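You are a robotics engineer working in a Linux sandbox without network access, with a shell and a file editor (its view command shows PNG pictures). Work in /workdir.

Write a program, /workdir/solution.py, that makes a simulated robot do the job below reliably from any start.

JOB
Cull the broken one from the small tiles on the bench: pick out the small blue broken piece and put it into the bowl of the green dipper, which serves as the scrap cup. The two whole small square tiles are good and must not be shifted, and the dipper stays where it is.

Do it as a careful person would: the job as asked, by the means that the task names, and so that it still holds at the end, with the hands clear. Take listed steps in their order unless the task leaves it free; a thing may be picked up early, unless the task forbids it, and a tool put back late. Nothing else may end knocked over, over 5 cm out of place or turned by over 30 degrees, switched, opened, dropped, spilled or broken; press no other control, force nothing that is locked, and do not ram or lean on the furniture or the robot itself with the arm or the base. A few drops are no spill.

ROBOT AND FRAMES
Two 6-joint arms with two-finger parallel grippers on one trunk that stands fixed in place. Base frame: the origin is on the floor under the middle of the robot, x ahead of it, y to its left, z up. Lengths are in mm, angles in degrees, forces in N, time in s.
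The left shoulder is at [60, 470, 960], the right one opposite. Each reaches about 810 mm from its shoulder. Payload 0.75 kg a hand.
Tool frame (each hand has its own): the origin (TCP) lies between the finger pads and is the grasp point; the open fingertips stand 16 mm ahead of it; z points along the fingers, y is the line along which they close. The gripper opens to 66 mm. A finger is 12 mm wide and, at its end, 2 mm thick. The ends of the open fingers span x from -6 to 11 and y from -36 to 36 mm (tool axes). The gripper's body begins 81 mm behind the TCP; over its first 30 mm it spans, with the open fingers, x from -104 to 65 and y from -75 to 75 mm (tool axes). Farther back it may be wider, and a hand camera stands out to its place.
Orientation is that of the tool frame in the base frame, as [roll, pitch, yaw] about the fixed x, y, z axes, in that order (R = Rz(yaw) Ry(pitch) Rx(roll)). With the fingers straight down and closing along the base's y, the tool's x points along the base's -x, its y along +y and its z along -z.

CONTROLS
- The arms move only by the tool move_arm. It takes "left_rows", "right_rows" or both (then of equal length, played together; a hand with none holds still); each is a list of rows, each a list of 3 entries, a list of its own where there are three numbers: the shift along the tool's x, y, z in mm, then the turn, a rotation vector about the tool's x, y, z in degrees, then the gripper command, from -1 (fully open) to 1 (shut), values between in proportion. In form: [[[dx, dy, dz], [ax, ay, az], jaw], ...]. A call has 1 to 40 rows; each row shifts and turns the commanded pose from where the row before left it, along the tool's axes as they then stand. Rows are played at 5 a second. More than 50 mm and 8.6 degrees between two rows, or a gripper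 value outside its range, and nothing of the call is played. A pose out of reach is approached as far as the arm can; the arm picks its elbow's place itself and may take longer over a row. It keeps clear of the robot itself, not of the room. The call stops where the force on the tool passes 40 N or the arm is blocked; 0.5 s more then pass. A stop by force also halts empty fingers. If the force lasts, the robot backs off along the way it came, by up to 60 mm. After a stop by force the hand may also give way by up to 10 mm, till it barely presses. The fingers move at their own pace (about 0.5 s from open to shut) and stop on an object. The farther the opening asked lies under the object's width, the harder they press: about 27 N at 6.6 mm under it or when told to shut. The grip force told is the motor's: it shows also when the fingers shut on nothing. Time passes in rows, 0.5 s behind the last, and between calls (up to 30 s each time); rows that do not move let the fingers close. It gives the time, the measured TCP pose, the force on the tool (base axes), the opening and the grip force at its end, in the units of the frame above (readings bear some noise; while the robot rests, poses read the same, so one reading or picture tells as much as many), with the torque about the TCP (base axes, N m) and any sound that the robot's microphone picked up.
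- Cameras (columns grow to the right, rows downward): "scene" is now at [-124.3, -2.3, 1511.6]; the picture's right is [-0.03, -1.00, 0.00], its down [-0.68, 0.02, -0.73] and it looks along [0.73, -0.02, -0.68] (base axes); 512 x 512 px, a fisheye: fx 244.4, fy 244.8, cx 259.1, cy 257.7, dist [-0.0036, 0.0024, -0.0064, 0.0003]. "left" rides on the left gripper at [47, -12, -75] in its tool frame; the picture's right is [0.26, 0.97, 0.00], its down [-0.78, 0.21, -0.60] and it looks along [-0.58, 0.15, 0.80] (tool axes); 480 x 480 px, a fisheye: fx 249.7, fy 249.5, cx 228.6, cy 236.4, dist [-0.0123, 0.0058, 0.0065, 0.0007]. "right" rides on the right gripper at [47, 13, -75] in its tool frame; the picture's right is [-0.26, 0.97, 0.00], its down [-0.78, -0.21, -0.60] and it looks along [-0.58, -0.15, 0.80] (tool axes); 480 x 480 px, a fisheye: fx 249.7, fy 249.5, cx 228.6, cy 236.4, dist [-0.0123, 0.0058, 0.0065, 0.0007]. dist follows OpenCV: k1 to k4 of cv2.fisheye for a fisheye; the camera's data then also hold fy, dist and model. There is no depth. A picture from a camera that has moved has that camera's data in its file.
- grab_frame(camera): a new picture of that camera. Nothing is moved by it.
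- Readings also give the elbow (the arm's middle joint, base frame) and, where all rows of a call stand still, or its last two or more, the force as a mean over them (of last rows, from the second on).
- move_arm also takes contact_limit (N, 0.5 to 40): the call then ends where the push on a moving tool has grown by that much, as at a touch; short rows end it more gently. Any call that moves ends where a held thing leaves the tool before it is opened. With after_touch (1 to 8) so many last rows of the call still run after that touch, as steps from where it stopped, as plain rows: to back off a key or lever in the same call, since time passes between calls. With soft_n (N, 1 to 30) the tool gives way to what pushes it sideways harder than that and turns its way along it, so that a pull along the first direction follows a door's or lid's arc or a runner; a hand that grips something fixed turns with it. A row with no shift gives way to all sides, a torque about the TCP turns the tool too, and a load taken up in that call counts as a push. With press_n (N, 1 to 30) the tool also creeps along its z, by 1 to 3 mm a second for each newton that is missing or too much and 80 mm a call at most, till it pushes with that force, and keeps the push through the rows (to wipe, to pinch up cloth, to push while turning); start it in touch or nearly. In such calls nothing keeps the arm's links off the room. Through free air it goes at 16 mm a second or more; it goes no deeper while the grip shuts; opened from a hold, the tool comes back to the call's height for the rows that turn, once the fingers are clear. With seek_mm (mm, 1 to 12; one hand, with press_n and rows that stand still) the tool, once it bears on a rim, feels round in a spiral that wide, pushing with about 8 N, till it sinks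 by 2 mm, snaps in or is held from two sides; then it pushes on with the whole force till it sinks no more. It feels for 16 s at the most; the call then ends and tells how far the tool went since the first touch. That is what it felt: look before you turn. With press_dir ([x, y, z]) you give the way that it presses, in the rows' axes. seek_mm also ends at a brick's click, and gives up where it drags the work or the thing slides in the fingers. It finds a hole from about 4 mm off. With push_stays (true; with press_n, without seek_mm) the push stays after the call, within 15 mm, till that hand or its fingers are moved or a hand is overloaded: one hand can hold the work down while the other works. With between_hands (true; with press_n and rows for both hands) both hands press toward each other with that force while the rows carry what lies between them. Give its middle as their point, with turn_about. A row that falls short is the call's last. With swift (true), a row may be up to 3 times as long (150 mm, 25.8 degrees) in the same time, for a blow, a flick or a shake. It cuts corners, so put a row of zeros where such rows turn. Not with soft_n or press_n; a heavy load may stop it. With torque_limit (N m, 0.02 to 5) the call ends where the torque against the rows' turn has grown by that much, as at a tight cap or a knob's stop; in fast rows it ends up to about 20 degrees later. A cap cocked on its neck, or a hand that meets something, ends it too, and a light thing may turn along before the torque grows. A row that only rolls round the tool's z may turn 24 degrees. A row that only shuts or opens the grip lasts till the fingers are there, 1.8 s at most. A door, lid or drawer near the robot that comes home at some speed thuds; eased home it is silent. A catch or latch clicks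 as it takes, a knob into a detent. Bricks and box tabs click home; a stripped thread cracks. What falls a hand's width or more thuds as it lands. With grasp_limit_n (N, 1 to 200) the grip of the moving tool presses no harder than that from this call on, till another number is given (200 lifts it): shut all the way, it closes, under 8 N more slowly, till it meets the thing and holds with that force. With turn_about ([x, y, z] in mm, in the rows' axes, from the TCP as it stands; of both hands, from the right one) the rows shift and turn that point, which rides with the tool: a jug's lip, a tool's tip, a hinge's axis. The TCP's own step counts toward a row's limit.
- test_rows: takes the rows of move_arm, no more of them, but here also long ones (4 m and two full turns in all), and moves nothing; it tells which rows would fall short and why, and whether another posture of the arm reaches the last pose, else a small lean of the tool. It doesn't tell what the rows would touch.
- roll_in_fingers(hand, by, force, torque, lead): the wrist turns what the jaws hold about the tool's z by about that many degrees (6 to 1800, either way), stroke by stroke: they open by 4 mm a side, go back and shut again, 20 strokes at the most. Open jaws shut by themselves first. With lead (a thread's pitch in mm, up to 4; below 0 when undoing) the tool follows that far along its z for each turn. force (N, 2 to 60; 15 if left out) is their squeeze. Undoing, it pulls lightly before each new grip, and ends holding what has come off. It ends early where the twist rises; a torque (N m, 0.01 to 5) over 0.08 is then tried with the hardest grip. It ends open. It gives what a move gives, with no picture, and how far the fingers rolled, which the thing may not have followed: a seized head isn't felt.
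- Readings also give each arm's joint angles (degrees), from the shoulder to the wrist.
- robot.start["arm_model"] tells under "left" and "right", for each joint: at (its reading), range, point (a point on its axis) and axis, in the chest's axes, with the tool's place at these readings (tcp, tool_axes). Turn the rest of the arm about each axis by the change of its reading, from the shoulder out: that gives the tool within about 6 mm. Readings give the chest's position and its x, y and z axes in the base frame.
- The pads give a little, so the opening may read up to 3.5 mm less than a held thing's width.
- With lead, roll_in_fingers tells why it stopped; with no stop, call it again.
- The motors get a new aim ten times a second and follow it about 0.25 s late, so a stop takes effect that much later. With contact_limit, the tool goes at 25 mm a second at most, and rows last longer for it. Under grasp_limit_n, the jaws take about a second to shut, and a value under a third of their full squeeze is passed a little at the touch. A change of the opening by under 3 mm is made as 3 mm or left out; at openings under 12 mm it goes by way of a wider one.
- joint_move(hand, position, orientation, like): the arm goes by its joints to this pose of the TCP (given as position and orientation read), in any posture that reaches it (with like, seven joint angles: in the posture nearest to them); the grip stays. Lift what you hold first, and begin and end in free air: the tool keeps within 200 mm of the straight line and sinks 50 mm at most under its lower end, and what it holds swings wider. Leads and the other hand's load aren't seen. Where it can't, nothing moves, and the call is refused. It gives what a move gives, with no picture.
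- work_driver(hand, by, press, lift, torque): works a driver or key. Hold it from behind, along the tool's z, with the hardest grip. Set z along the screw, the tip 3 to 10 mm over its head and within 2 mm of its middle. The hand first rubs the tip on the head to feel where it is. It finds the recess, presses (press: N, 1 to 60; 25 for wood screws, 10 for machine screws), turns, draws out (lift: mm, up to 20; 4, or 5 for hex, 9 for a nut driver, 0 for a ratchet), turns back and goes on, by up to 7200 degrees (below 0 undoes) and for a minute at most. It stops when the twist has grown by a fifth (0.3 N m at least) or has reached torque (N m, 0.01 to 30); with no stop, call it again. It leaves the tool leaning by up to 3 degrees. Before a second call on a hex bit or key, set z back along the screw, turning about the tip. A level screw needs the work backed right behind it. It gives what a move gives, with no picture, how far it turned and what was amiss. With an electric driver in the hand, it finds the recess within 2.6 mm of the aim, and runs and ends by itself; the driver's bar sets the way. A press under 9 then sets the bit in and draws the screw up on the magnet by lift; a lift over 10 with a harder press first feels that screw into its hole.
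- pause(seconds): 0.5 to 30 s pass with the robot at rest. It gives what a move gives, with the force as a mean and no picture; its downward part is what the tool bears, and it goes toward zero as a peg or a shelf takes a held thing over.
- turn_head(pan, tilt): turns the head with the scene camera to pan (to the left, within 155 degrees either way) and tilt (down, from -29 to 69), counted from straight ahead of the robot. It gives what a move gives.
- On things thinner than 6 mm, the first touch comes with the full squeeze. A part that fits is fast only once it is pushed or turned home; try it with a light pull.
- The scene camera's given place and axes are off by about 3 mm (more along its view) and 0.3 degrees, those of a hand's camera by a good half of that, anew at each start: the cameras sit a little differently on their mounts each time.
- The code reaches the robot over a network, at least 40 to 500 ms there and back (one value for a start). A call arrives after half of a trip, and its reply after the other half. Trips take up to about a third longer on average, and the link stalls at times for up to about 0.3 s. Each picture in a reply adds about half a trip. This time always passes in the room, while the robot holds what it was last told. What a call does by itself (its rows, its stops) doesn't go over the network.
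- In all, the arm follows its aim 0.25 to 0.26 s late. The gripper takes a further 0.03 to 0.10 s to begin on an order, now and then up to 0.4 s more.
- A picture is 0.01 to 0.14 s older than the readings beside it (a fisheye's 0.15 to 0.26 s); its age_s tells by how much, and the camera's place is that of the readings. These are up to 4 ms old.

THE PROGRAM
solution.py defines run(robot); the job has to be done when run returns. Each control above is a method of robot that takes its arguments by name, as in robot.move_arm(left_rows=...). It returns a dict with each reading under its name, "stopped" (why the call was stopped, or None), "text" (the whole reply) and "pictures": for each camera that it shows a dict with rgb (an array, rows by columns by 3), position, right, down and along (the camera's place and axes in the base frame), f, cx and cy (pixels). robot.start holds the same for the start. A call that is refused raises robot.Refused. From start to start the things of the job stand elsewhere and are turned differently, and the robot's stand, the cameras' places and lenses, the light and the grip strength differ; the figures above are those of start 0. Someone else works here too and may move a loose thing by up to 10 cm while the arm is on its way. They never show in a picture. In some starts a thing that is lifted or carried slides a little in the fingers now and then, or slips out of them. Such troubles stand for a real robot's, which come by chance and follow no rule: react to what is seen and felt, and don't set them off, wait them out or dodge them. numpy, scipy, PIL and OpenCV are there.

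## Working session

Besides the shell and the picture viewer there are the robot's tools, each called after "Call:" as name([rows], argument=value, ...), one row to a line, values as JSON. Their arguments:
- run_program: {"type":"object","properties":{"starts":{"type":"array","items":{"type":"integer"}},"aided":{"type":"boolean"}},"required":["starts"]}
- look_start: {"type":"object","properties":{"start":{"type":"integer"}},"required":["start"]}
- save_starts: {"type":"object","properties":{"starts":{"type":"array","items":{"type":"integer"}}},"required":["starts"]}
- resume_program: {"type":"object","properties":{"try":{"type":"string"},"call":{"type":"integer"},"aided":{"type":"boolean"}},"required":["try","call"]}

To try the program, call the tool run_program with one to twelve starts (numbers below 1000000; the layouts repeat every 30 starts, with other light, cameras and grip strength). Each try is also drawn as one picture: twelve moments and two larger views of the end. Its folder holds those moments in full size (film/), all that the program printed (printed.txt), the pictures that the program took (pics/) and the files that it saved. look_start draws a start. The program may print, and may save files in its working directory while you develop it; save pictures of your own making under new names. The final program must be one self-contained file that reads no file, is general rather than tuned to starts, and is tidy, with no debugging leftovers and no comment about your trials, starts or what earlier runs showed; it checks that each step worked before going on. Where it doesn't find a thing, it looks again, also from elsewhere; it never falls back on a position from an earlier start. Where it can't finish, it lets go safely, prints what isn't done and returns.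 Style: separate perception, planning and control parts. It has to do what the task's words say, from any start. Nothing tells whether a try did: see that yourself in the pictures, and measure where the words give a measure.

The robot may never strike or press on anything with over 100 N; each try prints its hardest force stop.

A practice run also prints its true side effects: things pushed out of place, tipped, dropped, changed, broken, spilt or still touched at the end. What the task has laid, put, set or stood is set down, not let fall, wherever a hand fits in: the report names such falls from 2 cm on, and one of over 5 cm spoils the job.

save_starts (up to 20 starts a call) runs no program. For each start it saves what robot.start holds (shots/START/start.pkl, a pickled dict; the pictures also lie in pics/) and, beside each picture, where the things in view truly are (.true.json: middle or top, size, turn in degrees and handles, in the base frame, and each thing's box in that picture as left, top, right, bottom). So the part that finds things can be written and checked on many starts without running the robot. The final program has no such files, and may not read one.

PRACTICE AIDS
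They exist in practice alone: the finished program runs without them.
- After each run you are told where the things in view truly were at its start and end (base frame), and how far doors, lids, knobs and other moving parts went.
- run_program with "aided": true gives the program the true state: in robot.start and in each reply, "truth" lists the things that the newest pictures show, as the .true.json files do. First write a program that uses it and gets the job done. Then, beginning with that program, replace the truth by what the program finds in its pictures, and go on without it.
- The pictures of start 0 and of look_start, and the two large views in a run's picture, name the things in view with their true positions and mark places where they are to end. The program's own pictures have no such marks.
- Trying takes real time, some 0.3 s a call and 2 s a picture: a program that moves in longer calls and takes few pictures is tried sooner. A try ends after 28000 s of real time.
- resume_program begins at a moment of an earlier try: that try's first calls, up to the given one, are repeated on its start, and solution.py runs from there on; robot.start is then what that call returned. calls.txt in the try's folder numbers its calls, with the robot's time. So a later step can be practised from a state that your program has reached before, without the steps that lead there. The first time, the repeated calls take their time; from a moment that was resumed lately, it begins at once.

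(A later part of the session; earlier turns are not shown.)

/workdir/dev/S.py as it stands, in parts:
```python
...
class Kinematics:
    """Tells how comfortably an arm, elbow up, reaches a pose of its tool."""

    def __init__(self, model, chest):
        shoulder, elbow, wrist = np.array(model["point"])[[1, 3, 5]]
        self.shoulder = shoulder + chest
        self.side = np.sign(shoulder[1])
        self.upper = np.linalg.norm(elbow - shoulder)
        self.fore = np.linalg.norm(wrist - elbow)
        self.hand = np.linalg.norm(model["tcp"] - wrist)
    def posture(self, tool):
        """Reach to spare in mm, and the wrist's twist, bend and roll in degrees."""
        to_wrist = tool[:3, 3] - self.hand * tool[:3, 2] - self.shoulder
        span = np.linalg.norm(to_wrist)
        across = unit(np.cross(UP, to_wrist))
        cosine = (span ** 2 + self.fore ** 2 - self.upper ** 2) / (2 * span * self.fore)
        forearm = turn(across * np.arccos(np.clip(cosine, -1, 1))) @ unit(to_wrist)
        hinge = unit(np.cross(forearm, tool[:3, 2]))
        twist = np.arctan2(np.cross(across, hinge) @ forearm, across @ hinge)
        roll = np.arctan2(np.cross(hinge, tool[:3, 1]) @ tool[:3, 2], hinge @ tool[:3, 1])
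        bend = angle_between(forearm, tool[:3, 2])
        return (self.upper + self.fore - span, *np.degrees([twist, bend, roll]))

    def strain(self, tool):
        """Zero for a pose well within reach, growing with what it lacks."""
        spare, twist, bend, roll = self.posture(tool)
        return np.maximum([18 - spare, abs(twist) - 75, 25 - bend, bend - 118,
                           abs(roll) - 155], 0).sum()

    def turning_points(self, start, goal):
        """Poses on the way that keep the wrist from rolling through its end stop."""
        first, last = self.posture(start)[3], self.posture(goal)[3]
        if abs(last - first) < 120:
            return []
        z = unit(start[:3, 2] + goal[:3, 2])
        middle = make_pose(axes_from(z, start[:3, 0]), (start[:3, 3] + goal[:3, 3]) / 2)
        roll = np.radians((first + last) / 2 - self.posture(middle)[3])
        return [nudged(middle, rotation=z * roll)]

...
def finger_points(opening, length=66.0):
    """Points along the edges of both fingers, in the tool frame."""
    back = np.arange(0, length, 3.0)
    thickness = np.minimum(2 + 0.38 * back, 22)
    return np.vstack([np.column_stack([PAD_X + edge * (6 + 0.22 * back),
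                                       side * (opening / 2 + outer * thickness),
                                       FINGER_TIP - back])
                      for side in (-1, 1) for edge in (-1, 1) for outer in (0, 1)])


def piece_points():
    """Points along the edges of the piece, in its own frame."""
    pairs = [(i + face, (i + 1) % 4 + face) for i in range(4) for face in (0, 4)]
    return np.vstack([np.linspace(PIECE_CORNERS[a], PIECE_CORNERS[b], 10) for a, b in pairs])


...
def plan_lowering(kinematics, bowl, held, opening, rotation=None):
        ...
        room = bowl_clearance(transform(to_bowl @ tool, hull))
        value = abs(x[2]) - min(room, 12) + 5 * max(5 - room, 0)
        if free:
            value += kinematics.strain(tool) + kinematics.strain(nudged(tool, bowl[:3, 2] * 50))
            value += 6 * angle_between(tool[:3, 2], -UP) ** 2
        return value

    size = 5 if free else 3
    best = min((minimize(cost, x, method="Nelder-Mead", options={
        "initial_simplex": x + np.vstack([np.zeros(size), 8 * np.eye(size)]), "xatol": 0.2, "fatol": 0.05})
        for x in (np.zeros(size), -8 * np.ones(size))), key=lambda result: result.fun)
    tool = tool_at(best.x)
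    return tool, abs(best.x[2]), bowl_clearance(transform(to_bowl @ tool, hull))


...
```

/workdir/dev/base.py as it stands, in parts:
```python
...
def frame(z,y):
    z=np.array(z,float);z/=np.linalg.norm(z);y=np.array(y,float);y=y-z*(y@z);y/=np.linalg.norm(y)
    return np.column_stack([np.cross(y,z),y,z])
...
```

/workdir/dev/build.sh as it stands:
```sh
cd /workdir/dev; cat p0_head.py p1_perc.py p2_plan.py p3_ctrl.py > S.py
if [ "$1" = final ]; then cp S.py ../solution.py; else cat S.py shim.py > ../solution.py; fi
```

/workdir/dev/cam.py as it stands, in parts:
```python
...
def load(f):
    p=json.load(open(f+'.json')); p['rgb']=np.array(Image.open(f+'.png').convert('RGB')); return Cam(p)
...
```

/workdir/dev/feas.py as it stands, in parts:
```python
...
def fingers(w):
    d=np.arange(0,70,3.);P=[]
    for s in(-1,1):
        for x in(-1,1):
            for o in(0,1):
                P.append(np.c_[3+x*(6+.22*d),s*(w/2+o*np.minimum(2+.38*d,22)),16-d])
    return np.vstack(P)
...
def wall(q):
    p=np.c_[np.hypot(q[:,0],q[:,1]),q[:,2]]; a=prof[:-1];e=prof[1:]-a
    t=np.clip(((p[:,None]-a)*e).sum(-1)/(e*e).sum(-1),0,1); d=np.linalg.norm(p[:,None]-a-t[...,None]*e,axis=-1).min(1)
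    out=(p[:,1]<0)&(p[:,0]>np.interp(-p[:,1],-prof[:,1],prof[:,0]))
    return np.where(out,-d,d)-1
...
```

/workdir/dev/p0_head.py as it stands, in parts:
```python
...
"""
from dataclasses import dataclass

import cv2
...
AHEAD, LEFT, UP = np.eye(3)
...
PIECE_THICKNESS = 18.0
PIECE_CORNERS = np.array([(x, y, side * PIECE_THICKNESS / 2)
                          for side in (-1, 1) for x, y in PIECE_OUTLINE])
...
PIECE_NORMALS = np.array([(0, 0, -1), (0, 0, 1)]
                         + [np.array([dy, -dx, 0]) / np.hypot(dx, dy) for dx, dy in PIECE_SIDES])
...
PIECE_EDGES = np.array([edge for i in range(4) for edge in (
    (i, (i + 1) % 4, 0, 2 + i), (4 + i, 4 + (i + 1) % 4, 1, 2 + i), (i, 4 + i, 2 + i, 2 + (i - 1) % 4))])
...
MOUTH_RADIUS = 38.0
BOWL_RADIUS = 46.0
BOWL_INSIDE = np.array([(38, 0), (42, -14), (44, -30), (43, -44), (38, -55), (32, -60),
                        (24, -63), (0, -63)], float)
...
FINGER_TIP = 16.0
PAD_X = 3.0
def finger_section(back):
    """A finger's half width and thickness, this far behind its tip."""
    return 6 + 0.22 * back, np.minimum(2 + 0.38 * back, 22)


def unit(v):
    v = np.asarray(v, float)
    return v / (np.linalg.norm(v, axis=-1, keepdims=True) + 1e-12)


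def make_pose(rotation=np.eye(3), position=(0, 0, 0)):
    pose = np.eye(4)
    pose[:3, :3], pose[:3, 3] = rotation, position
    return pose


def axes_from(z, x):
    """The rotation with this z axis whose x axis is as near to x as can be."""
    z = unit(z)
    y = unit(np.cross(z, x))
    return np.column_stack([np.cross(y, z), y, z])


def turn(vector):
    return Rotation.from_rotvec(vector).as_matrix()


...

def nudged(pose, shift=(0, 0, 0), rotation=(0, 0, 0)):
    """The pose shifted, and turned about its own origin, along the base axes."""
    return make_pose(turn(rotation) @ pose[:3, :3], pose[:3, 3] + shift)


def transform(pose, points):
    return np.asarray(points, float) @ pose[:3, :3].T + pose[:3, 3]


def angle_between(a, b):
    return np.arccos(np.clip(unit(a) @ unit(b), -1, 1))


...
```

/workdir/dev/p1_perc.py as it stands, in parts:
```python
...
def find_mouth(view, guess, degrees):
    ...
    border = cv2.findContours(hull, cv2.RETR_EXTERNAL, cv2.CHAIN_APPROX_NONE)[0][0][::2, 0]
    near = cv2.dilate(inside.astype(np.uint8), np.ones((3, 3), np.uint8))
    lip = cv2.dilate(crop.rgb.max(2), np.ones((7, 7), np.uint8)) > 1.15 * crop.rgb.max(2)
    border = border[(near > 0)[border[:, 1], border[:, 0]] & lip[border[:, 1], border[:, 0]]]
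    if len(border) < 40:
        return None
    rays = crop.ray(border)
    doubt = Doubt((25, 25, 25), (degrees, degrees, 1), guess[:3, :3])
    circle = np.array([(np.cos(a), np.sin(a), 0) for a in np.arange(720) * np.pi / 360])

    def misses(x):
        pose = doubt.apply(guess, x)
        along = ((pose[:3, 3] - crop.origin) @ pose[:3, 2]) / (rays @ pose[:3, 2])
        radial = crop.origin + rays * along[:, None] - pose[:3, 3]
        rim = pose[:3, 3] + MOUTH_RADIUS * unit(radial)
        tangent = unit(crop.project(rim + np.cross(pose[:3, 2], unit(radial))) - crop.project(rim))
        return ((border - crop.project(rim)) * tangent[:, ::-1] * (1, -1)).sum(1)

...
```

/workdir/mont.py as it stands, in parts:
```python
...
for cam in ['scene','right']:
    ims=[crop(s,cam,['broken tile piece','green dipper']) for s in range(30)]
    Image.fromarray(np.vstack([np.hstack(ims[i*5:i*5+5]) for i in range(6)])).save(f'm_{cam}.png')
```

```bash
cd /workdir/dev; cat > p2_plan.py <<'E'
# ----------------------------------------------------------------------------------
# Planning
# ----------------------------------------------------------------------------------

LOOKING_Z = 975.0
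HANDOVER_Z = 995.0
TRAVEL_Z = 1040.0
PICK_OPENING = 60.0
TAKE_OPENING = 52.0
RELEASE_PLAY = 8.0
TIP_CLEARANCE = 5.0


class Kinematics:
    """Tells how comfortably an arm, elbow up, reaches a pose of its tool."""

    def __init__(self, model, chest):
        shoulder, elbow, wrist = np.array(model["point"])[[1, 3, 5]]
        self.shoulder = shoulder + chest
        self.side = np.sign(shoulder[1])
        self.upper = np.linalg.norm(elbow - shoulder)
        self.fore = np.linalg.norm(wrist - elbow)
        self.hand = np.linalg.norm(model["tcp"] - wrist)

    def _to_wrist(self, tool):
        return tool[:3, 3] - self.hand * tool[:3, 2] - self.shoulder

    def posture(self, tool):
        """Reach to spare in mm, and the wrist's twist, bend and roll in degrees."""
        to_wrist = self._to_wrist(tool)
        span = np.linalg.norm(to_wrist)
        across = unit(np.cross(UP, to_wrist))
        cosine = (span ** 2 + self.fore ** 2 - self.upper ** 2) / (2 * span * self.fore)
        forearm = turn(across * np.arccos(np.clip(cosine, -1, 1))) @ unit(to_wrist)
        hinge = unit(np.cross(forearm, tool[:3, 2]))
        twist = np.arctan2(np.cross(across, hinge) @ forearm, across @ hinge)
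        roll = np.arctan2(np.cross(hinge, tool[:3, 1]) @ tool[:3, 2], hinge @ tool[:3, 1])
        bend = angle_between(forearm, tool[:3, 2])
        return (self.upper + self.fore - span, *np.degrees([twist, bend, roll]))

    def strain(self, tool, spare_wanted=25):
        """Zero for a pose well within reach, growing with what it lacks."""
        spare, twist, bend, roll = self.posture(tool)
        return np.maximum([spare_wanted - spare, abs(twist) - 75, 22 - bend, bend - 118,
                           abs(roll) - 150], 0).sum()

    def within_reach(self, tool):
        """The pose, drawn towards the shoulder if the arm would be at full stretch."""
        to_wrist = self._to_wrist(tool)
        excess = np.linalg.norm(to_wrist) - (self.upper + self.fore - 9)
        return nudged(tool, -unit(to_wrist) * max(excess, 0))

    def turning_points(self, start, goal):
        """Poses on the way that keep the wrist from rolling through its end stop."""
        first, last = self.posture(start)[3], self.posture(goal)[3]
        if abs(last - first) < 120:
            return []
        z = unit(start[:3, 2] + goal[:3, 2])
        middle = make_pose(axes_from(z, start[:3, 0]), (start[:3, 3] + goal[:3, 3]) / 2)
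        roll = np.radians((first + last) / 2 - self.posture(middle)[3])
        return [nudged(middle, rotation=z * roll)]

    def outward(self, place):
        """The level direction from the shoulder to a place."""
        return unit((place - self.shoulder) * (1, 1, 0))

    def parking_pose(self):
        return make_pose(axes_from(-UP, -AHEAD), (280, 270 * self.side, 1140))


@dataclass
class Grip:
    """A tool pose in the piece's frame, and whether it takes the faces or the edges."""
    pose: np.ndarray
    by_faces: bool

    def width(self):
        return np.ptp(PIECE_CORNERS @ PIECE_NORMALS[0 if self.by_faces else 2])

    def seated(self, held):
        """The piece's pose in the tool frame once the pads have squared and centred it."""
        normal = held[:3, :3] @ PIECE_NORMALS[0 if self.by_faces else 2]
        held = nudged(held, rotation=turn_onto(normal, LEFT * np.sign(normal[1])))
        across = transform(held, PIECE_CORNERS)[:, 1]
        return nudged(held, -LEFT * (across.min() + across.max()) / 2)


def backed_off(tool, gap):
    return nudged(tool, -gap * tool[:3, 2])


def raised_to(tool, z):
    return nudged(tool, UP * max(z - tool[2, 3], 0))


def finger_points(opening):
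    """Points along the edges of both fingers, in the tool frame."""
    back = np.arange(0, 72, 3.0)
    half_width, thickness = finger_section(back)
    return np.vstack([np.column_stack([PAD_X + edge * half_width,
                                       side * (opening / 2 + outer * thickness),
                                       FINGER_TIP - back])
                      for side in (-1, 1) for edge in (-1, 1) for outer in (0, 1)])


def piece_points():
    """Points along the edges of the piece, in its own frame."""
    return np.vstack([np.linspace(PIECE_CORNERS[a], PIECE_CORNERS[b], 10) for a, b, *_ in PIECE_EDGES])


def edge_grip(face, camera_side, lean, slant):
    """Across the long side and the blunt corner, the fingertips just short of the far face."""
    z = np.array([-np.sin(lean), 0, -face * np.cos(lean)])
    rotation = turn(AHEAD * face * slant) @ axes_from(z, AHEAD * camera_side)
    pose = make_pose(rotation, (10.0, 4.2, 0) - rotation @ (PAD_X, 0, FINGER_TIP - 6))
    lowest = (transform(pose, finger_points(PICK_OPENING))[:, 2] * face).min()
    return Grip(nudged(pose, UP * face * (TIP_CLEARANCE - PIECE_THICKNESS / 2 - lowest)), False)


def face_grip(camera_side, heading=np.radians(14)):
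    """On both faces, from the wide end, the fingertips just short of the centre of mass."""
    z = np.array([np.cos(heading), np.sin(heading), 0])
    rotation = axes_from(z, np.cross(UP, z) * camera_side)
    return Grip(make_pose(rotation, (0, 1, 0) - rotation @ (PAD_X, 0, FINGER_TIP + 2)), True)


def plan_viewpoint(kinematics, place):
    """A tool pose from which the hand's camera looks down on a place."""
    options = []
    for lean in np.radians(np.arange(15, 56, 5)):
        z = kinematics.outward(place) * np.sin(lean) - UP * np.cos(lean)
        tool = make_pose(axes_from(z, LEFT * kinematics.side), place + z * (LOOKING_Z - place[2]) / z[2])
        options.append((kinematics.strain(tool) + 10 * lean, tool))
    return min(options, key=lambda option: option[0])[1]


def plan_pick(kinematics, piece):
    """The cost and the grip for lifting the piece by its edges."""
    face = np.sign(piece[2, 2])
    options = []
    for camera_side in (-1, 1):
        for lean in np.radians(np.arange(-40, 41, 5)):
            # The slant keeps the hand's wide body off the things behind the piece.
            grip = edge_grip(face, camera_side, lean, np.radians(5) * piece[0, 1])
            tool = piece @ grip.pose
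            strain = kinematics.strain(tool) + kinematics.strain(backed_off(tool, 45))
            roll = abs(kinematics.posture(tool)[3])
            options.append((3 * strain + abs(np.degrees(lean) - 15) + roll / 10, grip))
    return min(options, key=lambda option: option[0])


def plan_handover(giver, taker, held, x):
    """The giving tool's pose and the taking grip, with the hands leaning to each other."""
    options = []
    for y, slope, pitch, camera_side in itertools.product(
            np.arange(-60, 61, 15), np.radians([30, 35, 40, 45]), np.radians([0, 10, 20, 30]), (-1, 1)):
        along = turn(-LEFT * pitch) @ (0, -taker.side * np.cos(slope), -np.sin(slope))
        below = turn(-LEFT * pitch) @ (0, taker.side * np.sin(slope), -np.cos(slope))
        piece = make_pose(axes_from(below * np.sign(held[2, 2]), along), (x, y, HANDOVER_Z))
        giving, grip = piece @ np.linalg.inv(held), face_grip(camera_side)
        taking = piece @ grip.pose
        strain = giver.strain(giving, 45) + taker.strain(taking, 60) + taker.strain(backed_off(taking, 80))
        cost = (strain + 30 * abs(slope - np.radians(40)) + 20 * pitch + 0.05 * y * taker.side
                + 0.1 * abs(taker.posture(taking)[3]))
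        options.append((cost, giving, grip))
    return min(options, key=lambda option: option[0])[1:]


def rim_room(points, direction):
    """The least room at the rim for points (in the bowl's frame) that came along a direction."""
    height = points[:, 2]
    crossing = points - np.minimum(height, 0)[:, None] * direction / direction[2]
    radius = np.hypot(crossing[:, 0], crossing[:, 1]) + 1e-9
    slant = crossing[:, :2] @ direction[:2] / radius / direction[2]
    passed = np.maximum((MOUTH_RADIUS - radius) / np.hypot(1, slant), height)
    return np.where(height > 0, np.hypot(np.maximum(MOUTH_RADIUS - radius, 0), height), passed).min()


def floor_gap(points):
    """How far points (in the bowl's frame) are from its floor and lower wall."""
    section = np.column_stack([np.hypot(points[:, 0], points[:, 1]), points[:, 2]])
    inward = unit(np.diff(BOWL_INSIDE, axis=0))[:, ::-1] * (1, -1)
    return ((section[:, None] - BOWL_INSIDE[1:]) * inward).sum(2)[points[:, 2] < 0].min(initial=BOWL_RADIUS)


@dataclass
class Lowering:
    """Where the tool lets go, and the height and the room that the piece then has."""
    tool: np.ndarray
    height: float
    rim_room: float
    floor_gap: float
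    strain: float


def plan_lowering(kinematics, bowl, held, width, rotation=None):
    """The deepest place in the bowl that the tool reaches straight along its fingers."""
    piece = transform(held, piece_points())
    hull = np.vstack([piece, finger_points(width + RELEASE_PLAY)])
    to_bowl, outward = np.linalg.inv(bowl), kinematics.outward(bowl[:3, 3])

    def lowering(x):
        axes = rotation
        if rotation is None:
            axes = axes_from(np.array([x[3] / 60, x[4] / 60, -1]), -outward) @ turn(UP * x[5] / 60)
        tool = make_pose(axes, transform(bowl, x[:3]) - axes @ held[:3, 3])
        inside = to_bowl @ tool
        strain = 0 if rotation is not None else max(kinematics.strain(backed_off(tool, gap), 30)
                                                    for gap in (0, 100))
        return Lowering(tool, transform(bowl, x[:3])[2] - bowl[2, 3], rim_room(transform(inside, hull), inside[:3, 2]),
                        floor_gap(transform(inside, piece)), strain)

    def cost(x):
        plan = lowering(x)
        value = (plan.height - 0.6 * min(plan.rim_room, 14) + 2.5 * max(8 - plan.rim_room, 0)
                 + 5 * max(5 - plan.floor_gap, 0) - 0.2 * plan.floor_gap + plan.strain)
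        if rotation is None:
            value += ((x[3:5] - 12 * outward[:2]) ** 2).sum() / 250 + x[5] ** 2 / 600
        return value

    x = np.r_[0, 0, -15, 20 * outward[:2], 0][:6 if rotation is None else 3]
    for step in (10, -6, 4):
        simplex = x + np.vstack([np.zeros(len(x)), step * np.eye(len(x))])
        x = minimize(cost, x, method="Nelder-Mead",
                     options={"initial_simplex": simplex, "xatol": 0.3, "fatol": 0.05}).x
    return lowering(x)


E
python3 - <<'E'
s=open('p0_head.py').read()
s=s.replace("from dataclasses import dataclass\n","import itertools\nfrom dataclasses import dataclass\n")
s=s.replace('''def nudged(pose''','''def turn_onto(a, b):
    """The smallest rotation vector that takes direction a to direction b."""
    return unit(np.cross(a, b)) * angle_between(a, b)


def nudged(pose''')
open('p0_head.py','w').write(s)
s=open('p1_perc.py').read()
s=s.replace("    circle = np.array([(np.cos(a), np.sin(a), 0) for a in np.arange(720) * np.pi / 360])\n","")
open('p1_perc.py','w').write(s)
E
cat p0_head.py p1_perc.py p2_plan.py > S.py
cat > t5.py <<'E'
import S,pickle,numpy as np,json,glob,time
np.set_printoptions(suppress=True,precision=2,linewidth=200)
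st=pickle.load(open('../shots/0/start.pkl','rb'))
K={h:S.Kinematics(st['arm_model'][h],st['chest position']) for h in('left','right')}
po=lambda h,T:np.array(K[h].posture(T)).round()
for s in [0,2,4,5,7,13,16,17,21,23,25,26,28]:
    th={t['name']:t for f in glob.glob(f'../shots/{s}/pics/*.true.json') for t in json.load(open(f))['things']}
    P=S.make_pose(S.axes_from(S.UP,[.058,-.998,0]),np.array(th['broken tile piece']['centre'])+[-2,2,0])
    V=S.plan_viewpoint(K['right'],P[:3,3]); print(s,'view',V[:3,3],V[:3,2],po('right',V))
    c,g=S.plan_pick(K['right'],P); T=P@g.pose; print('   pick',round(c),T[:3,3],T[:3,2],T[:3,0],po('right',T))
    held=g.seated(np.linalg.inv(g.pose));t0=time.time()
    G,g2=S.plan_handover(K['right'],K['left'],held,P[0,3]-5); L=G@held@g2.pose
    print('   give',G[:3,3],G[:3,2],po('right',G),'take',L[:3,2],L[:3,0],po('left',L),round(time.time()-t0,2))
    d=th['green dipper'];yaw=np.radians(d['yaw']);t=np.radians(d['tilt']);h=np.array([np.cos(yaw),np.sin(yaw),0]); n=h*np.sin(t)+[0,0,np.cos(t)]
    C=np.array(d['centre'])-49.5*(h*np.cos(t)-[0,0,np.sin(t)])+33*n; B=S.make_pose(S.axes_from(n,S.AHEAD),C)
    for arm,hh,w in(('left',np.linalg.inv(g2.pose),18),('right',held,43)):
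        t0=time.time();l=S.plan_lowering(K[arm],B,hh,w); T=l.tool; print('   low',arm,n,T[:3,3],T[:3,2],T[:3,0],np.round([l.height,l.rim_room,l.floor_gap,l.strain],1),po(arm,T),round(time.time()-t0,2))
E
python3 t5.py
```

```text
0 view [ 483.15 -144.71  975.  ] [ 0.21  0.16 -0.97] [ 81.  -0.  68. -53.]
   pick 7 [ 504.85 -140.48  907.5 ] [ 0.07  0.26 -0.96] [ 0.08 -0.96 -0.26] [ 75.  12.  65. -65.]
   give [ 500.2   -47.81 1001.14] [-0.    0.82 -0.57] [ 72.  56.  59. -82.] take [ 0.24 -0.74 -0.62] [-0.97 -0.19 -0.16] [ 64. -38.  41. -28.] 0.17
   low left [-0.03 -0.36  0.93] [548.96  46.05 940.81] [ 0.42 -0.23 -0.88] [-0.67  0.57 -0.47] [ 3.8  8.  12.   0. ] [30.  8. 60. -6.] 0.24
   low right [-0.03 -0.36  0.93] [557.43  42.63 919.96] [ 0.49  0.54 -0.68] [ 0.03 -0.8  -0.6 ] [-10.5  -7.4   5.    0.8] [ 29.   2.  35. -37.] 0.19
2 view [ 532.49 -142.81  975.  ] [ 0.21  0.15 -0.97] [ 43.   0.  75. -56.]
   pick 7 [ 554.85 -139.48  907.5 ] [ 0.07  0.26 -0.96] [ 0.08 -0.96 -0.26] [ 33.  12.  74. -66.]
   give [ 547.85  -47.81 1002.21] [ 0.2   0.82 -0.54] [ 67.  56.  48. -98.] take [ 0.44 -0.74 -0.5 ] [-0.86 -0.19 -0.48] [ 67. -40.  25.  -9.] 0.17
   low left [0.06 0.35 0.93] [549.41  69.91 913.37] [ 0.27 -0.25 -0.93] [-0.79  0.49 -0.36] [-24.1   8.2   5.    0. ] [30. -2. 64. -6.] 0.22
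   low right [0.06 0.35 0.93] [537.21  69.27 951.12] [ 0.54  0.57 -0.62] [-0.45 -0.44 -0.78] [24.4 10.6 46.   0. ] [30. -4. 32.  6.] 0.33
4 view [ 433.99 -145.74  975.  ] [ 0.2   0.17 -0.97] [116.   0.  64. -50.]
   pick 6 [ 454.85 -140.48  907.5 ] [ 0.07  0.26 -0.96] [ 0.08 -0.96 -0.26] [115.  12.  58. -63.]
   give [ 450.2   -77.81 1001.14] [-0.    0.82 -0.57] [128.  60.  55. -90.] take [ 0.24 -0.74 -0.62] [-0.97 -0.19 -0.16] [ 78. -34.  35. -34.] 0.17
   low left [0.13 0.33 0.93] [437.71  58.22 911.39] [ 0.07 -0.23 -0.97] [-0.75  0.63 -0.2 ] [-26.2   9.1   5.    0. ] [70. -7. 66. -2.] 0.2
   low right [0.13 0.33 0.93] [430.93  42.58 924.83] [ 0.27  0.28 -0.92] [-0.57 -0.72 -0.38] [ -9.6 -14.6   5.    0. ] [30. -4. 64.  5.] 0.32
5 view [ 483.15 -144.71  975.  ] [ 0.21  0.16 -0.97] [ 81.  -0.  68. -53.]
   pick 7 [ 504.85 -140.48  907.5 ] [ 0.07  0.26 -0.96] [ 0.08 -0.96 -0.26] [ 75.  12.  65. -65.]
   give [ 500.2   -47.81 1001.14] [-0.    0.82 -0.57] [ 72.  56.  59. -82.] take [ 0.24 -0.74 -0.62] [-0.97 -0.19 -0.16] [ 64. -38.  41. -28.] 0.17
   low left [-0.62  0.09  0.78] [488.66  35.28 911.83] [ 0.47 -0.17 -0.87] [-0.25  0.92 -0.31] [-23.6   9.5   5.    0. ] [68. 19. 51. 12.] 0.25
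   low right [-0.62  0.09  0.78] [-321.   -250.46  360.68] [-0.04  0.38 -0.92] [-0.09 -0.92 -0.38] [-572.6   10.7   46.     0.1] [ 30. -55.  25. 124.] 0.81
7 view [ 432.92 -193.41  975.  ] [ 0.21  0.15 -0.97] [144.  -0.  61. -54.]
   pick 7 [ 454.85 -189.48  907.5 ] [ 0.07  0.26 -0.96] [ 0.08 -0.96 -0.26] [140.  13.  56. -69.]
   give [ 450.2   -77.81 1001.14] [-0.    0.82 -0.57] [128.  60.  55. -90.] take [ 0.24 -0.74 -0.62] [-0.97 -0.19 -0.16] [ 78. -34.  35. -34.] 0.18
   low left [-0.21 -0.29  0.93] [479.15  26.23 915.72] [ 0.35 -0.08 -0.93] [-0.48  0.84 -0.25] [-21.4   8.6   5.    0. ] [35. 14. 69.  4.] 0.24
   low right [-0.21 -0.29  0.93] [480.89  28.59 910.59] [ 0.38  0.28 -0.88] [-0.41 -0.8  -0.43] [-23.5  -2.2   5.6   0. ] [30. -8. 58. -5.] 0.17
13 view [ 482.17 -193.33  975.  ] [ 0.22  0.14 -0.97] [107.   0.  65. -58.]
   pick 7 [ 504.85 -190.48  907.5 ] [ 0.07  0.26 -0.96] [ 0.08 -0.96 -0.26] [ 99.  13.  62. -71.]
   give [ 500.2   -47.81 1001.14] [-0.    0.82 -0.57] [ 72.  56.  59. -82.] take [ 0.24 -0.74 -0.62] [-0.97 -0.19 -0.16] [ 64. -38.  41. -28.] 0.17
   low left [-0.26 -0.25  0.93] [530.14  29.89 916.62] [ 0.52 -0.08 -0.85] [-0.51  0.77 -0.38] [-19.6   8.    5.    0. ] [30. 23. 62. -4.] 0.22
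   low right [-0.26 -0.25  0.93] [531.59  29.35 906.57] [ 0.5   0.36 -0.79] [-0.41 -0.7  -0.58] [-25.1  -6.4   5.    0. ] [ 30. -11.  45.  -1.] 0.19
16 view [ 483.15 -144.71  975.  ] [ 0.21  0.16 -0.97] [ 81.  -0.  68. -53.]
   pick 7 [ 504.85 -140.48  907.5 ] [ 0.07  0.26 -0.96] [ 0.08 -0.96 -0.26] [ 75.  12.  65. -65.]
   give [ 500.2   -47.81 1001.14] [-0.    0.82 -0.57] [ 72.  56.  59. -82.] take [ 0.24 -0.74 -0.62] [-0.97 -0.19 -0.16] [ 64. -38.  41. -28.] 0.17
   low left [-0.06 -0.35  0.93] [554.28 104.41 916.77] [ 0.4   0.02 -0.91] [-0.74  0.59 -0.31] [-20.3   5.6   5.    0. ] [ 33.  18.  68. -10.] 0.22
   low right [-0.06 -0.35  0.93] [553.25  98.78 924.54] [ 0.51  0.56 -0.65] [ 0.3  -0.83 -0.48] [-6.9 -5.3  5.  33.4] [ -3.  -1.  50. -49.] 0.18
17 view [ 483.15 -144.71  975.  ] [ 0.21  0.16 -0.97] [ 81.  -0.  68. -53.]
   pick 7 [ 504.85 -140.48  907.5 ] [ 0.07  0.26 -0.96] [ 0.08 -0.96 -0.26] [ 75.  12.  65. -65.]
   give [ 500.2   -47.81 1001.14] [-0.    0.82 -0.57] [ 72.  56.  59. -82.] take [ 0.24 -0.74 -0.62] [-0.97 -0.19 -0.16] [ 64. -38.  41. -28.] 0.17
   low left [-0.09  0.35  0.93] [534.93  70.17 911.76] [ 0.2  -0.26 -0.94] [-0.82  0.48 -0.31] [-25.8   9.7   5.    0. ] [31. -5. 67. -6.] 0.23
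   low right [-0.09  0.35  0.93] [522.66  74.21 948.51] [ 0.48  0.59 -0.65] [-0.4  -0.52 -0.76] [21.   8.7 46.   0. ] [30.  2. 35. -4.] 0.56
21 view [ 432.92 -193.41  975.  ] [ 0.21  0.15 -0.97] [144.  -0.  61. -54.]
   pick 7 [ 454.85 -189.48  907.5 ] [ 0.07  0.26 -0.96] [ 0.08 -0.96 -0.26] [140.  13.  56. -69.]
   give [ 450.2   -77.81 1001.14] [-0.    0.82 -0.57] [128.  60.  55. -90.] take [ 0.24 -0.74 -0.62] [-0.97 -0.19 -0.16] [ 78. -34.  35. -34.] 0.17
   low left [0.04 0.36 0.93] [430.54 -31.01 912.22] [ 0.15 -0.3  -0.94] [-0.68  0.66 -0.31] [-25.3   9.5   5.    0. ] [30. -4. 67. -6.] 0.23
   low right [0.04 0.36 0.93] [427.74 -42.05 917.11] [ 0.33 -0.07 -0.94] [-0.52 -0.84 -0.12] [-20.2  -8.9   5.    0. ] [ 51. -19.  74.   3.] 0.21
23 view [ 532.49 -142.81  975.  ] [ 0.21  0.15 -0.97] [ 43.   0.  75. -56.]
   pick 7 [ 554.85 -139.48  907.5 ] [ 0.07  0.26 -0.96] [ 0.08 -0.96 -0.26] [ 33.  12.  74. -66.]
   give [ 547.85  -47.81 1002.21] [ 0.2   0.82 -0.54] [ 67.  56.  48. -98.] take [ 0.44 -0.74 -0.5 ] [-0.86 -0.19 -0.48] [ 67. -40.  25.  -9.] 0.17
   low left [ 0.36 -0.02  0.93] [535.44 111.54 923.93] [ 0.1  -0.31 -0.95] [-0.81  0.53 -0.25] [-13.4   5.3   5.    0. ] [ 40. -13.  70.   4.] 0.17
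   low right [ 0.36 -0.02  0.93] [ 777.48 -349.98  847.86] [ 0.72  0.33 -0.61] [-0.69  0.3  -0.66] [-77.4   8.   46.    0. ] [ 30.  36.  26. -11.] 0.6
25 view [ 532.49 -142.81  975.  ] [ 0.21  0.15 -0.97] [ 43.   0.  75. -56.]
   pick 7 [ 554.85 -139.48  907.5 ] [ 0.07  0.26 -0.96] [ 0.08 -0.96 -0.26] [ 33.  12.  74. -66.]
   give [ 547.85  -47.81 1002.21] [ 0.2   0.82 -0.54] [ 67.  56.  48. -98.] take [ 0.44 -0.74 -0.5 ] [-0.86 -0.19 -0.48] [ 67. -40.  25.  -9.] 0.17
   low left [-0.53 -0.03  0.85] [557.64   9.27 915.25] [ 0.54 -0.26 -0.8 ] [-0.47  0.7  -0.55] [-20.3   8.    5.    0. ] [30. 16. 49. -2.] 0.2
   low right [-0.53 -0.03  0.85] [561.92   6.38 911.16] [ 0.66  0.23 -0.72] [-0.23 -0.84 -0.48] [-20.6  -6.7   5.    0. ] [ 30. -30.  45.  -2.] 0.15
26 view [ 483.17 -143.74  975.  ] [ 0.2   0.16 -0.97] [ 80.  -0.  68. -53.]
   pick 7 [ 504.85 -139.48  907.5 ] [ 0.07  0.26 -0.96] [ 0.08 -0.96 -0.26] [ 74.  12.  65. -65.]
   give [ 500.2   -47.81 1001.14] [-0.    0.82 -0.57] [ 72.  56.  59. -82.] take [ 0.24 -0.74 -0.62] [-0.97 -0.19 -0.16] [ 64. -38.  41. -28.] 0.17
   low left [ 0.   -0.36  0.93] [486.82 132.92 914.14] [ 0.19  0.1  -0.98] [-0.75  0.66 -0.08] [-23.1   9.9   5.    0. ] [58. 12. 76. -4.] 0.22
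   low right [ 0.   -0.36  0.93] [486.64 125.02 918.43] [ 0.4   0.63 -0.67] [-0.11 -0.69 -0.72] [-10.3  -9.4   5.   14.6] [ 15.   4.  38. -22.] 0.22
28 view [ 532.48 -143.79  975.  ] [ 0.21  0.15 -0.97] [ 44.  -0.  75. -56.]
   pick 7 [ 554.85 -140.48  907.5 ] [ 0.07  0.26 -0.96] [ 0.08 -0.96 -0.26] [ 34.  12.  74. -66.]
   give [ 547.85  -47.81 1002.21] [ 0.2   0.82 -0.54] [ 67.  56.  48. -98.] take [ 0.44 -0.74 -0.5 ] [-0.86 -0.19 -0.48] [ 67. -40.  25.  -9.] 0.17
   low left [-0.24 -0.27  0.93] [577.09  52.53 924.48] [ 0.55 -0.16 -0.82] [-0.52  0.71 -0.48] [-11.6   6.1   5.    0.4] [30. 19. 55. -2.] 0.29
   low right [-0.24 -0.27  0.93] [574.87  41.01 916.12] [ 0.58  0.52 -0.63] [-0.53 -0.35 -0.77] [-10.5  -8.6   5.    0. ] [30. -5. 29. 12.] 0.19
```

```bash
cd /workdir/dev; python3 - <<'E'
s=open('p2_plan.py').read()
i=s.index('def rim_room')
s=s[:i]+'''def rim_room(points, direction):
    """The room at the rim for each point (in the bowl's frame) that came along a direction."""
    height = points[:, 2]
    crossing = points - np.minimum(height, 0)[:, None] * direction / direction[2]
    radius = np.hypot(crossing[:, 0], crossing[:, 1]) + 1e-9
    slant = crossing[:, :2] @ direction[:2] / radius / direction[2]
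    passed = np.maximum((MOUTH_RADIUS - radius) / np.hypot(1, slant), height)
    return np.where(height > 0, np.hypot(np.maximum(MOUTH_RADIUS - radius, 0), height), passed)


def floor_gap(points):
    """How far each point (in the bowl's frame) is from the floor and the lower wall."""
    section = np.column_stack([np.hypot(points[:, 0], points[:, 1]), points[:, 2]])
    inward = unit(np.diff(BOWL_INSIDE, axis=0))[:, ::-1] * (1, -1)
    gap = ((section[:, None] - BOWL_INSIDE[1:]) * inward).sum(2).min(1)
    return np.maximum(gap, points[:, 2] + 25)


@dataclass
class Lowering:
    """Where the tool lets go, how far the piece is then below the mouth, and its room there."""
    tool: np.ndarray
    depth: float
    room: float


def plan_lowering(kinematics, bowl, held, width, rotation=None):
    """A deep and roomy place in the bowl that the tool reaches straight along its fingers."""
    corners = transform(held, PIECE_CORNERS)
    hull = np.vstack([transform(held, piece_points()), finger_points(width + RELEASE_PLAY)])
    to_bowl, outward = np.linalg.inv(bowl), kinematics.outward(bowl[:3, 3])

    # x: the piece's place in the bowl, the room asked for, the tool's lean and its roll.
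    def tool_at(x):
        axes = rotation
        if rotation is None:
            axes = axes_from(np.array([x[4] / 60, x[5] / 60, -1]), -outward) @ turn(UP * x[6] / 60)
        return make_pose(axes, transform(bowl, x[:3]) - axes @ held[:3, 3])

    def margins(x):
        tool = tool_at(x)
        inside = to_bowl @ tool
        values = [rim_room(transform(inside, hull), inside[:3, 2]) - x[3],
                  floor_gap(transform(inside, corners)) - FLOOR_GAP]
        if rotation is None:
            values += [kinematics.margins(backed_off(tool, gap), 22) for gap in (0, 100)]
        return np.concatenate(values)

    def cost(x):
        value = bowl[2, :3] @ x[:3] - 5 * x[3] + 0.2 * x[3] ** 2
        if rotation is None:
            value += ((x[4:6] - 12 * outward[:2]) ** 2).sum() / 250 + x[6] ** 2 / 600
        return value

    bounds = [(-20, 20), (-20, 20), (-45, 20), (2, 12), (-90, 90), (-90, 90), (-60, 60)]
    starts = [np.r_[0, 0, 0, 2, 30 * outward[:2], roll] for roll in (-40, 0, 40)]
    if rotation is not None:
        bounds, starts = bounds[:4], [(0, 0, depth, 2) for depth in (10, -15)]
    found = [minimize(cost, x, method="SLSQP", bounds=bounds, constraints={"type": "ineq", "fun": margins},
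                      options={"maxiter": 50, "ftol": 0.01, "eps": 0.02}).x for x in starts]
    x = min(found, key=lambda x: cost(x) - 10 * min(margins(x).min(), 0))
    if margins(x).min() < -2:
        return None
    return Lowering(tool_at(x), -bowl[2, :3] @ x[:3], x[3])


'''
s=s.replace('''    def strain(self, tool, spare_wanted=25):
        """Zero for a pose well within reach, growing with what it lacks."""
        spare, twist, bend, roll = self.posture(tool)
        return np.maximum([spare_wanted - spare, abs(twist) - 75, 22 - bend, bend - 118,
                           abs(roll) - 150], 0).sum()
''','''    def margins(self, tool, spare_wanted):
        """How far the pose is from each of the arm's limits."""
        spare, twist, bend, roll = self.posture(tool)
        return np.array([spare - spare_wanted, 75 - abs(twist), bend - 22, 118 - bend, 150 - abs(roll)])

    def strain(self, tool, spare_wanted=25):
        """Zero for a pose well within reach, growing with what it lacks."""
        return np.maximum(-self.margins(tool, spare_wanted), 0).sum()
''')
s=s.replace("TIP_CLEARANCE = 5.0\n","TIP_CLEARANCE = 5.0\nFLOOR_GAP = 5.0\n")
open('p2_plan.py','w').write(s)
s=open('t5.py').read()
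s=s.replace("T=l.tool; print(","print('   none',arm) if l is None else (T:=l.tool) is None or print(").replace("[l.height,l.rim_room,l.floor_gap,l.strain]","[l.depth,l.room]").replace("[0,2,4,5,7,13,16,17,21,23,25,26,28]","range(30)")
open('t5.py','w').write(s)
E
cat p0_head.py p1_perc.py p2_plan.py > S.py; python3 t5.py | grep -E "low|none|view" | cut -c1-170 | sed 's/view.*//'  | paste - - - | cut -c1-330
```

```text
0 	   low left [-0.03 -0.36  0.93] [561.38  45.68 914.63] [ 0.45 -0.16 -0.88] [-0.5   0.77 -0.4 ] [22.1  4.7] [22. 12. 62.  6.] 0.5	   low right [-0.03 -0.36  0.93] [528.47  11.2  941.48] [ 0.25  0.51 -0.82] [-0.76 -0.43 -0.49] [-10.7  10.1] [22. 14. 57.  4.] 0.28
1 	   low left [-0.14 -0.33  0.93] [514.21  96.64 914.  ] [ 0.27  0.02 -0.96] [-0.77  0.6  -0.21] [23.5  9.3] [37. 12. 74. -8.] 0.25	   low right [-0.14 -0.33  0.93] [483.36  63.81 939.39] [ 0.31  0.49 -0.81] [-0.6  -0.56 -0.57] [-8.5 10.1] [22.  6. 53.  3.] 0.32
2 	   low left [0.06 0.35 0.93] [548.86  67.2  912.97] [ 0.2  -0.29 -0.94] [-0.71  0.62 -0.34] [24.6  9.3] [22. -7. 69.  6.] 0.25	   low right [0.06 0.35 0.93] [548.7   73.93 939.79] [ 0.57  0.54 -0.62] [-0.38 -0.49 -0.78] [-12.8   4.8] [22. -9. 33.  6.] 0.3
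3 	   low left [0.3  0.2  0.93] [547.05  38.08 916.63] [ 0.21 -0.39 -0.9 ] [-0.64  0.64 -0.43] [20.5  5.9] [ 22. -11.  63.  11.] 0.25	   low right [0.3  0.2  0.93] [550.07  43.74 939.07] [ 0.46  0.52 -0.72] [-0.64 -0.36 -0.68] [-10.7   8.1] [22.  3. 42. 10.] 0.76
4 	   low left [0.13 0.33 0.93] [435.27  57.63 910.84] [-0.02 -0.27 -0.96] [-0.76  0.63 -0.16] [26.5  9.6] [ 65. -13.  68.   1.] 0.32	   low right [0.13 0.33 0.93] [436.8   71.14 938.99] [ 0.3   0.38 -0.88] [-0.45 -0.75 -0.48] [-5.8  8.8] [22. -2. 61. -2.] 0.25
5 	   low left [-0.62  0.09  0.78] [488.15  35.15 911.82] [ 0.45 -0.19 -0.87] [-0.22  0.92 -0.32] [23.7  9.6] [70. 17. 50. 15.] 0.28	   low right [-0.62  0.09  0.78] [456.74  36.82 934.88] [ 0.28  0.32 -0.91] [-0.29 -0.87 -0.4 ] [-1.1 10.1] [ 25.  -2.  64. -17.] 0.19
6 	   low left [-0.1  -0.34  0.93] [496.7   71.12 915.11] [ 0.31  0.02 -0.95] [-0.6   0.78 -0.18] [22.   9.5] [36. 15. 74.  1.] 0.42	   low right [-0.1  -0.34  0.93] [467.33  37.96 941.22] [ 0.2   0.41 -0.89] [-0.65 -0.62 -0.44] [-8.5 10.1] [22.  8. 64.  1.] 0.71
7 	   low left [-0.21 -0.29  0.93] [479.57  25.55 915.29] [ 0.35 -0.05 -0.94] [-0.52  0.82 -0.23] [21.8  9.6] [29. 15. 72.  2.] 0.31	   low right [-0.21 -0.29  0.93] [464.9  15.5 938.8] [ 0.14  0.36 -0.92] [-0.82 -0.48 -0.31] [-5.1  7.1] [22.  9. 70. 14.] 0.31
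8 	   low left [ 0.17 -0.32  0.93] [468.63  49.66 917.73] [ 0.17 -0.12 -0.98] [-0.59  0.78 -0.2 ] [20.   7.2] [39.  3. 73.  6.] 0.24	   low right [ 0.17 -0.32  0.93] [463.25  32.61 945.77] [-0.    0.55 -0.84] [-0.92 -0.32 -0.21] [-14.3   9.3] [22. 25. 67. 16.] 0.3
9 	   low left [0.16 0.32 0.93] [483.18  67.44 911.17] [ 0.   -0.26 -0.97] [-0.71  0.68 -0.19] [26.3  9.5] [ 39. -12.  74.   8.] 0.3	   low right [0.16 0.32 0.93] [485.26  79.78 937.6 ] [ 0.42  0.47 -0.77] [-0.55 -0.54 -0.63] [-7.5  7.6] [22. -4. 48. 10.] 0.22
10 	   low left [ 0.22 -0.28  0.93] [501.14  79.76 917.39] [ 0.17 -0.12 -0.98] [-0.67  0.71 -0.2 ] [20.3  7. ] [37.  2. 73.  4.] 0.18	   low right [ 0.22 -0.28  0.93] [504.17  74.09 938.87] [ 0.38  0.55 -0.75] [-0.72 -0.34 -0.61] [-10.1   8.3] [22.  5. 45. 15.] 0.25
11 	   low left [-0.03  0.36  0.93] [491.58 -12.   913.69] [ 0.19 -0.36 -0.91] [-0.66  0.64 -0.39] [23.6  9.9] [22. -7. 65.  1.] 0.25	   low right [-0.03  0.36  0.93] [487.05   1.63 941.32] [ 0.27  0.27 -0.92] [-0.32 -0.88 -0.35] [-6.2  9.2] [ 22.  -2.  68. -20.] 0.25
12 	   low left [-0.16  0.32  0.93] [517.09  54.98 911.81] [ 0.16 -0.29 -0.94] [-0.74  0.6  -0.31] [25.7  9.9] [34. -8. 67.  2.] 0.26	   low right [-0.16  0.32  0.93] [512.22  68.67 938.96] [ 0.5   0.45 -0.74] [-0.33 -0.69 -0.65] [-8.6  8.2] [ 22. -10.  45.  -2.] 0.22
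13 	   low left [-0.26 -0.25  0.93] [529.8   28.83 916.17] [ 0.44 -0.1  -0.89] [-0.43  0.85 -0.31] [20.4  9.2] [22. 17. 66.  8.] 0.2	   low right [-0.26 -0.25  0.93] [495.43   0.43 941.17] [ 0.31  0.26 -0.91] [-0.67 -0.62 -0.41] [-7.1 10.1] [22. -3. 67.  6.] 0.3
14 	   low left [ 0.25 -0.25  0.93] [497.6   36.37 942.16] [ 0.24 -0.23 -0.94] [-0.67  0.66 -0.33] [-4.6  8.6] [31.  0. 69.  0.] 0.27	   low right [ 0.25 -0.25  0.93] [502.14  25.61 940.02] [ 0.27  0.43 -0.86] [-0.84 -0.33 -0.43] [-8.3  8.2] [22.  7. 59. 19.] 0.31
15 	   low left [0.09 0.35 0.93] [480.01   6.78 912.27] [ 0.13 -0.3  -0.95] [-0.65  0.7  -0.31] [25.3  9.4] [24. -7. 70.  4.] 0.24	   low right [0.09 0.35 0.93] [478.58  18.01 940.06] [ 0.3   0.28 -0.91] [-0.42 -0.82 -0.39] [-5.5  8.9] [ 22.  -3.  66. -10.] 0.41
16 	   low left [-0.06 -0.35  0.93] [552.29 100.72 918.  ] [ 0.27 -0.12 -0.96] [-0.69  0.66 -0.28] [19.6  7. ] [28.  4. 71.  4.] 0.3	   low right [-0.06 -0.35  0.93] [522.68  66.15 938.36] [ 0.36  0.6  -0.72] [-0.75 -0.27 -0.61] [-10.4   6.7] [22. 12. 43. 12.] 0.47
17 	   low left [-0.09  0.35  0.93] [534.01  69.81 911.69] [ 0.16 -0.28 -0.95] [-0.82  0.5  -0.29] [25.8  9.9] [28. -8. 69. -3.] 0.29	   low right [-0.09  0.35  0.93] [529.81  83.23 940.61] [ 0.52  0.55 -0.65] [-0.3  -0.59 -0.75] [-12.6   9. ] [22. -5. 36. -4.] 0.25
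18 	   low left [-0.12  0.34  0.93] [501.35  18.95 911.84] [ 0.17 -0.29 -0.94] [-0.74  0.59 -0.31] [25.7  9.9] [22. -6. 70. -3.] 0.25	   low right [-0.12  0.34  0.93] [495.9   31.09 939.53] [ 0.47  0.26 -0.84] [-0.4  -0.79 -0.47] [-6.   7.8] [ 22. -15.  60.  -2.] 0.21
19 	   low left [ 0.15 -0.32  0.93] [457.04 107.75 917.79] [ 0.08 -0.17 -0.98] [-0.42  0.89 -0.19] [19.9  7.2] [81. -5. 67. 25.] 0.14	   low right [ 0.15 -0.32  0.93] [459.53  98.99 939.8 ] [ 0.32  0.55 -0.77] [-0.74 -0.36 -0.57] [-10.5   8.3] [22.  5. 48. 20.] 0.23
20 	   low left [ 0.1  -0.34  0.93] [481.83  52.93 917.6 ] [ 0.19 -0.13 -0.97] [-0.49  0.85 -0.21] [20.1  7.1] [37.  3. 72. 14.] 0.18	   low right [ 0.1  -0.34  0.93] [476.7   36.09 944.45] [ 0.07  0.56 -0.83] [-0.91 -0.31 -0.28] [-13.4   9.2] [22. 23. 63. 15.] 0.45
21 	   low left [0.04 0.36 0.93] [428.92 -32.8  911.69] [ 0.08 -0.32 -0.95] [-0.6   0.74 -0.3 ] [25.8  9.7] [25. -8. 70.  2.] 0.22	   low right [0.04 0.36 0.93] [426.88 -17.67 941.92] [ 0.19  0.24 -0.95] [-0.37 -0.88 -0.3 ] [-6.3  9.4] [ 57.   0.  65. -16.] 0.22
22 	   low left [ 0.26 -0.25  0.93] [499.37  47.97 914.62] [ 0.19 -0.18 -0.96] [-0.69  0.67 -0.26] [23.1  5.8] [30.  0. 71.  0.] 0.26	   low right [ 0.26 -0.25  0.93] [501.42  41.47 940.14] [ 0.31  0.46 -0.83] [-0.82 -0.32 -0.48] [-9.2  8.6] [22.  5. 55. 20.] 0.23
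23 	   low left [ 0.36 -0.02  0.93] [538.04 109.62 918.03] [ 0.14 -0.22 -0.97] [-0.89  0.39 -0.21] [19.5  7.2] [34. -6. 72. -9.] 0.28	   low right [ 0.36 -0.02  0.93] [540.38  87.99 939.39] [ 0.44  0.68 -0.58] [-0.71 -0.12 -0.69] [-14.6   2.1] [22. 15. 31. 13.] 0.64
24 	   low left [0.18 0.31 0.93] [517.89  49.97 913.36] [ 0.13 -0.29 -0.95] [-0.71  0.64 -0.3 ] [24.2  9. ] [26. -8. 70.  5.] 0.26	   low right [0.18 0.31 0.93] [517.79  61.27 938.94] [ 0.47  0.47 -0.75] [-0.58 -0.48 -0.66] [-9.4  8.5] [22. -5. 46. 11.] 0.59
25 	   low left [-0.53 -0.03  0.85] [557.3    6.48 914.39] [ 0.49 -0.28 -0.83] [-0.46  0.72 -0.51] [21.6  9. ] [22. 11. 54.  4.] 0.23	   low right [-0.53 -0.03  0.85] [520.24 -14.07 939.71] [ 0.52  0.09 -0.85] [-0.37 -0.87 -0.32] [-5.  10.4] [ 22. -22.  66.  -6.] 0.25
26 	   low left [ 0.   -0.36  0.93] [485.85 132.09 913.36] [ 0.14  0.08 -0.99] [-0.82  0.56 -0.07] [24.   9.6] [52.  9. 79. -9.] 0.28	   low right [ 0.   -0.36  0.93] [457.68  95.77 940.8 ] [ 0.24  0.59 -0.77] [-0.72 -0.43 -0.55] [-11.5   8.3] [22. 13. 50.  9.] 0.22
27 	   low left [ 0.07 -0.35  0.93] [499.51  -0.58 939.25] [ 0.32 -0.27 -0.91] [-0.61  0.67 -0.41] [-1.9  6.6] [22.  4. 66. -2.] 0.1	   low right [ 0.07 -0.35  0.93] [509.86  -4.04 930.76] [ 0.35  0.24 -0.9 ] [-0.1  -0.95 -0.29] [5. 2.] [ 22.  -6.  65. -32.] 0.1
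28 	   low left [-0.24 -0.27  0.93] [579.45  49.48 918.55] [ 0.49 -0.19 -0.85] [-0.63  0.6  -0.49] [18.1  6.9] [22. 13. 58. -5.] 0.24	   low right [-0.24 -0.27  0.93] [545.98  18.7  938.71] [ 0.42  0.44 -0.79] [-0.61 -0.51 -0.61] [-8.2  9.9] [22.  1. 50.  3.] 0.27
29 	   low left [0.21 0.29 0.93] [446.15  67.27 910.47] [-0.06 -0.21 -0.97] [-0.75  0.65 -0.09] [26.8  9.5] [ 49. -12.  76.   2.] 0.28	   low right [0.21 0.29 0.93] [449.66  79.46 939.06] [ 0.32  0.44 -0.84] [-0.52 -0.66 -0.54] [-7.2  8.8] [22. -1. 56.  3.] 0.21
```

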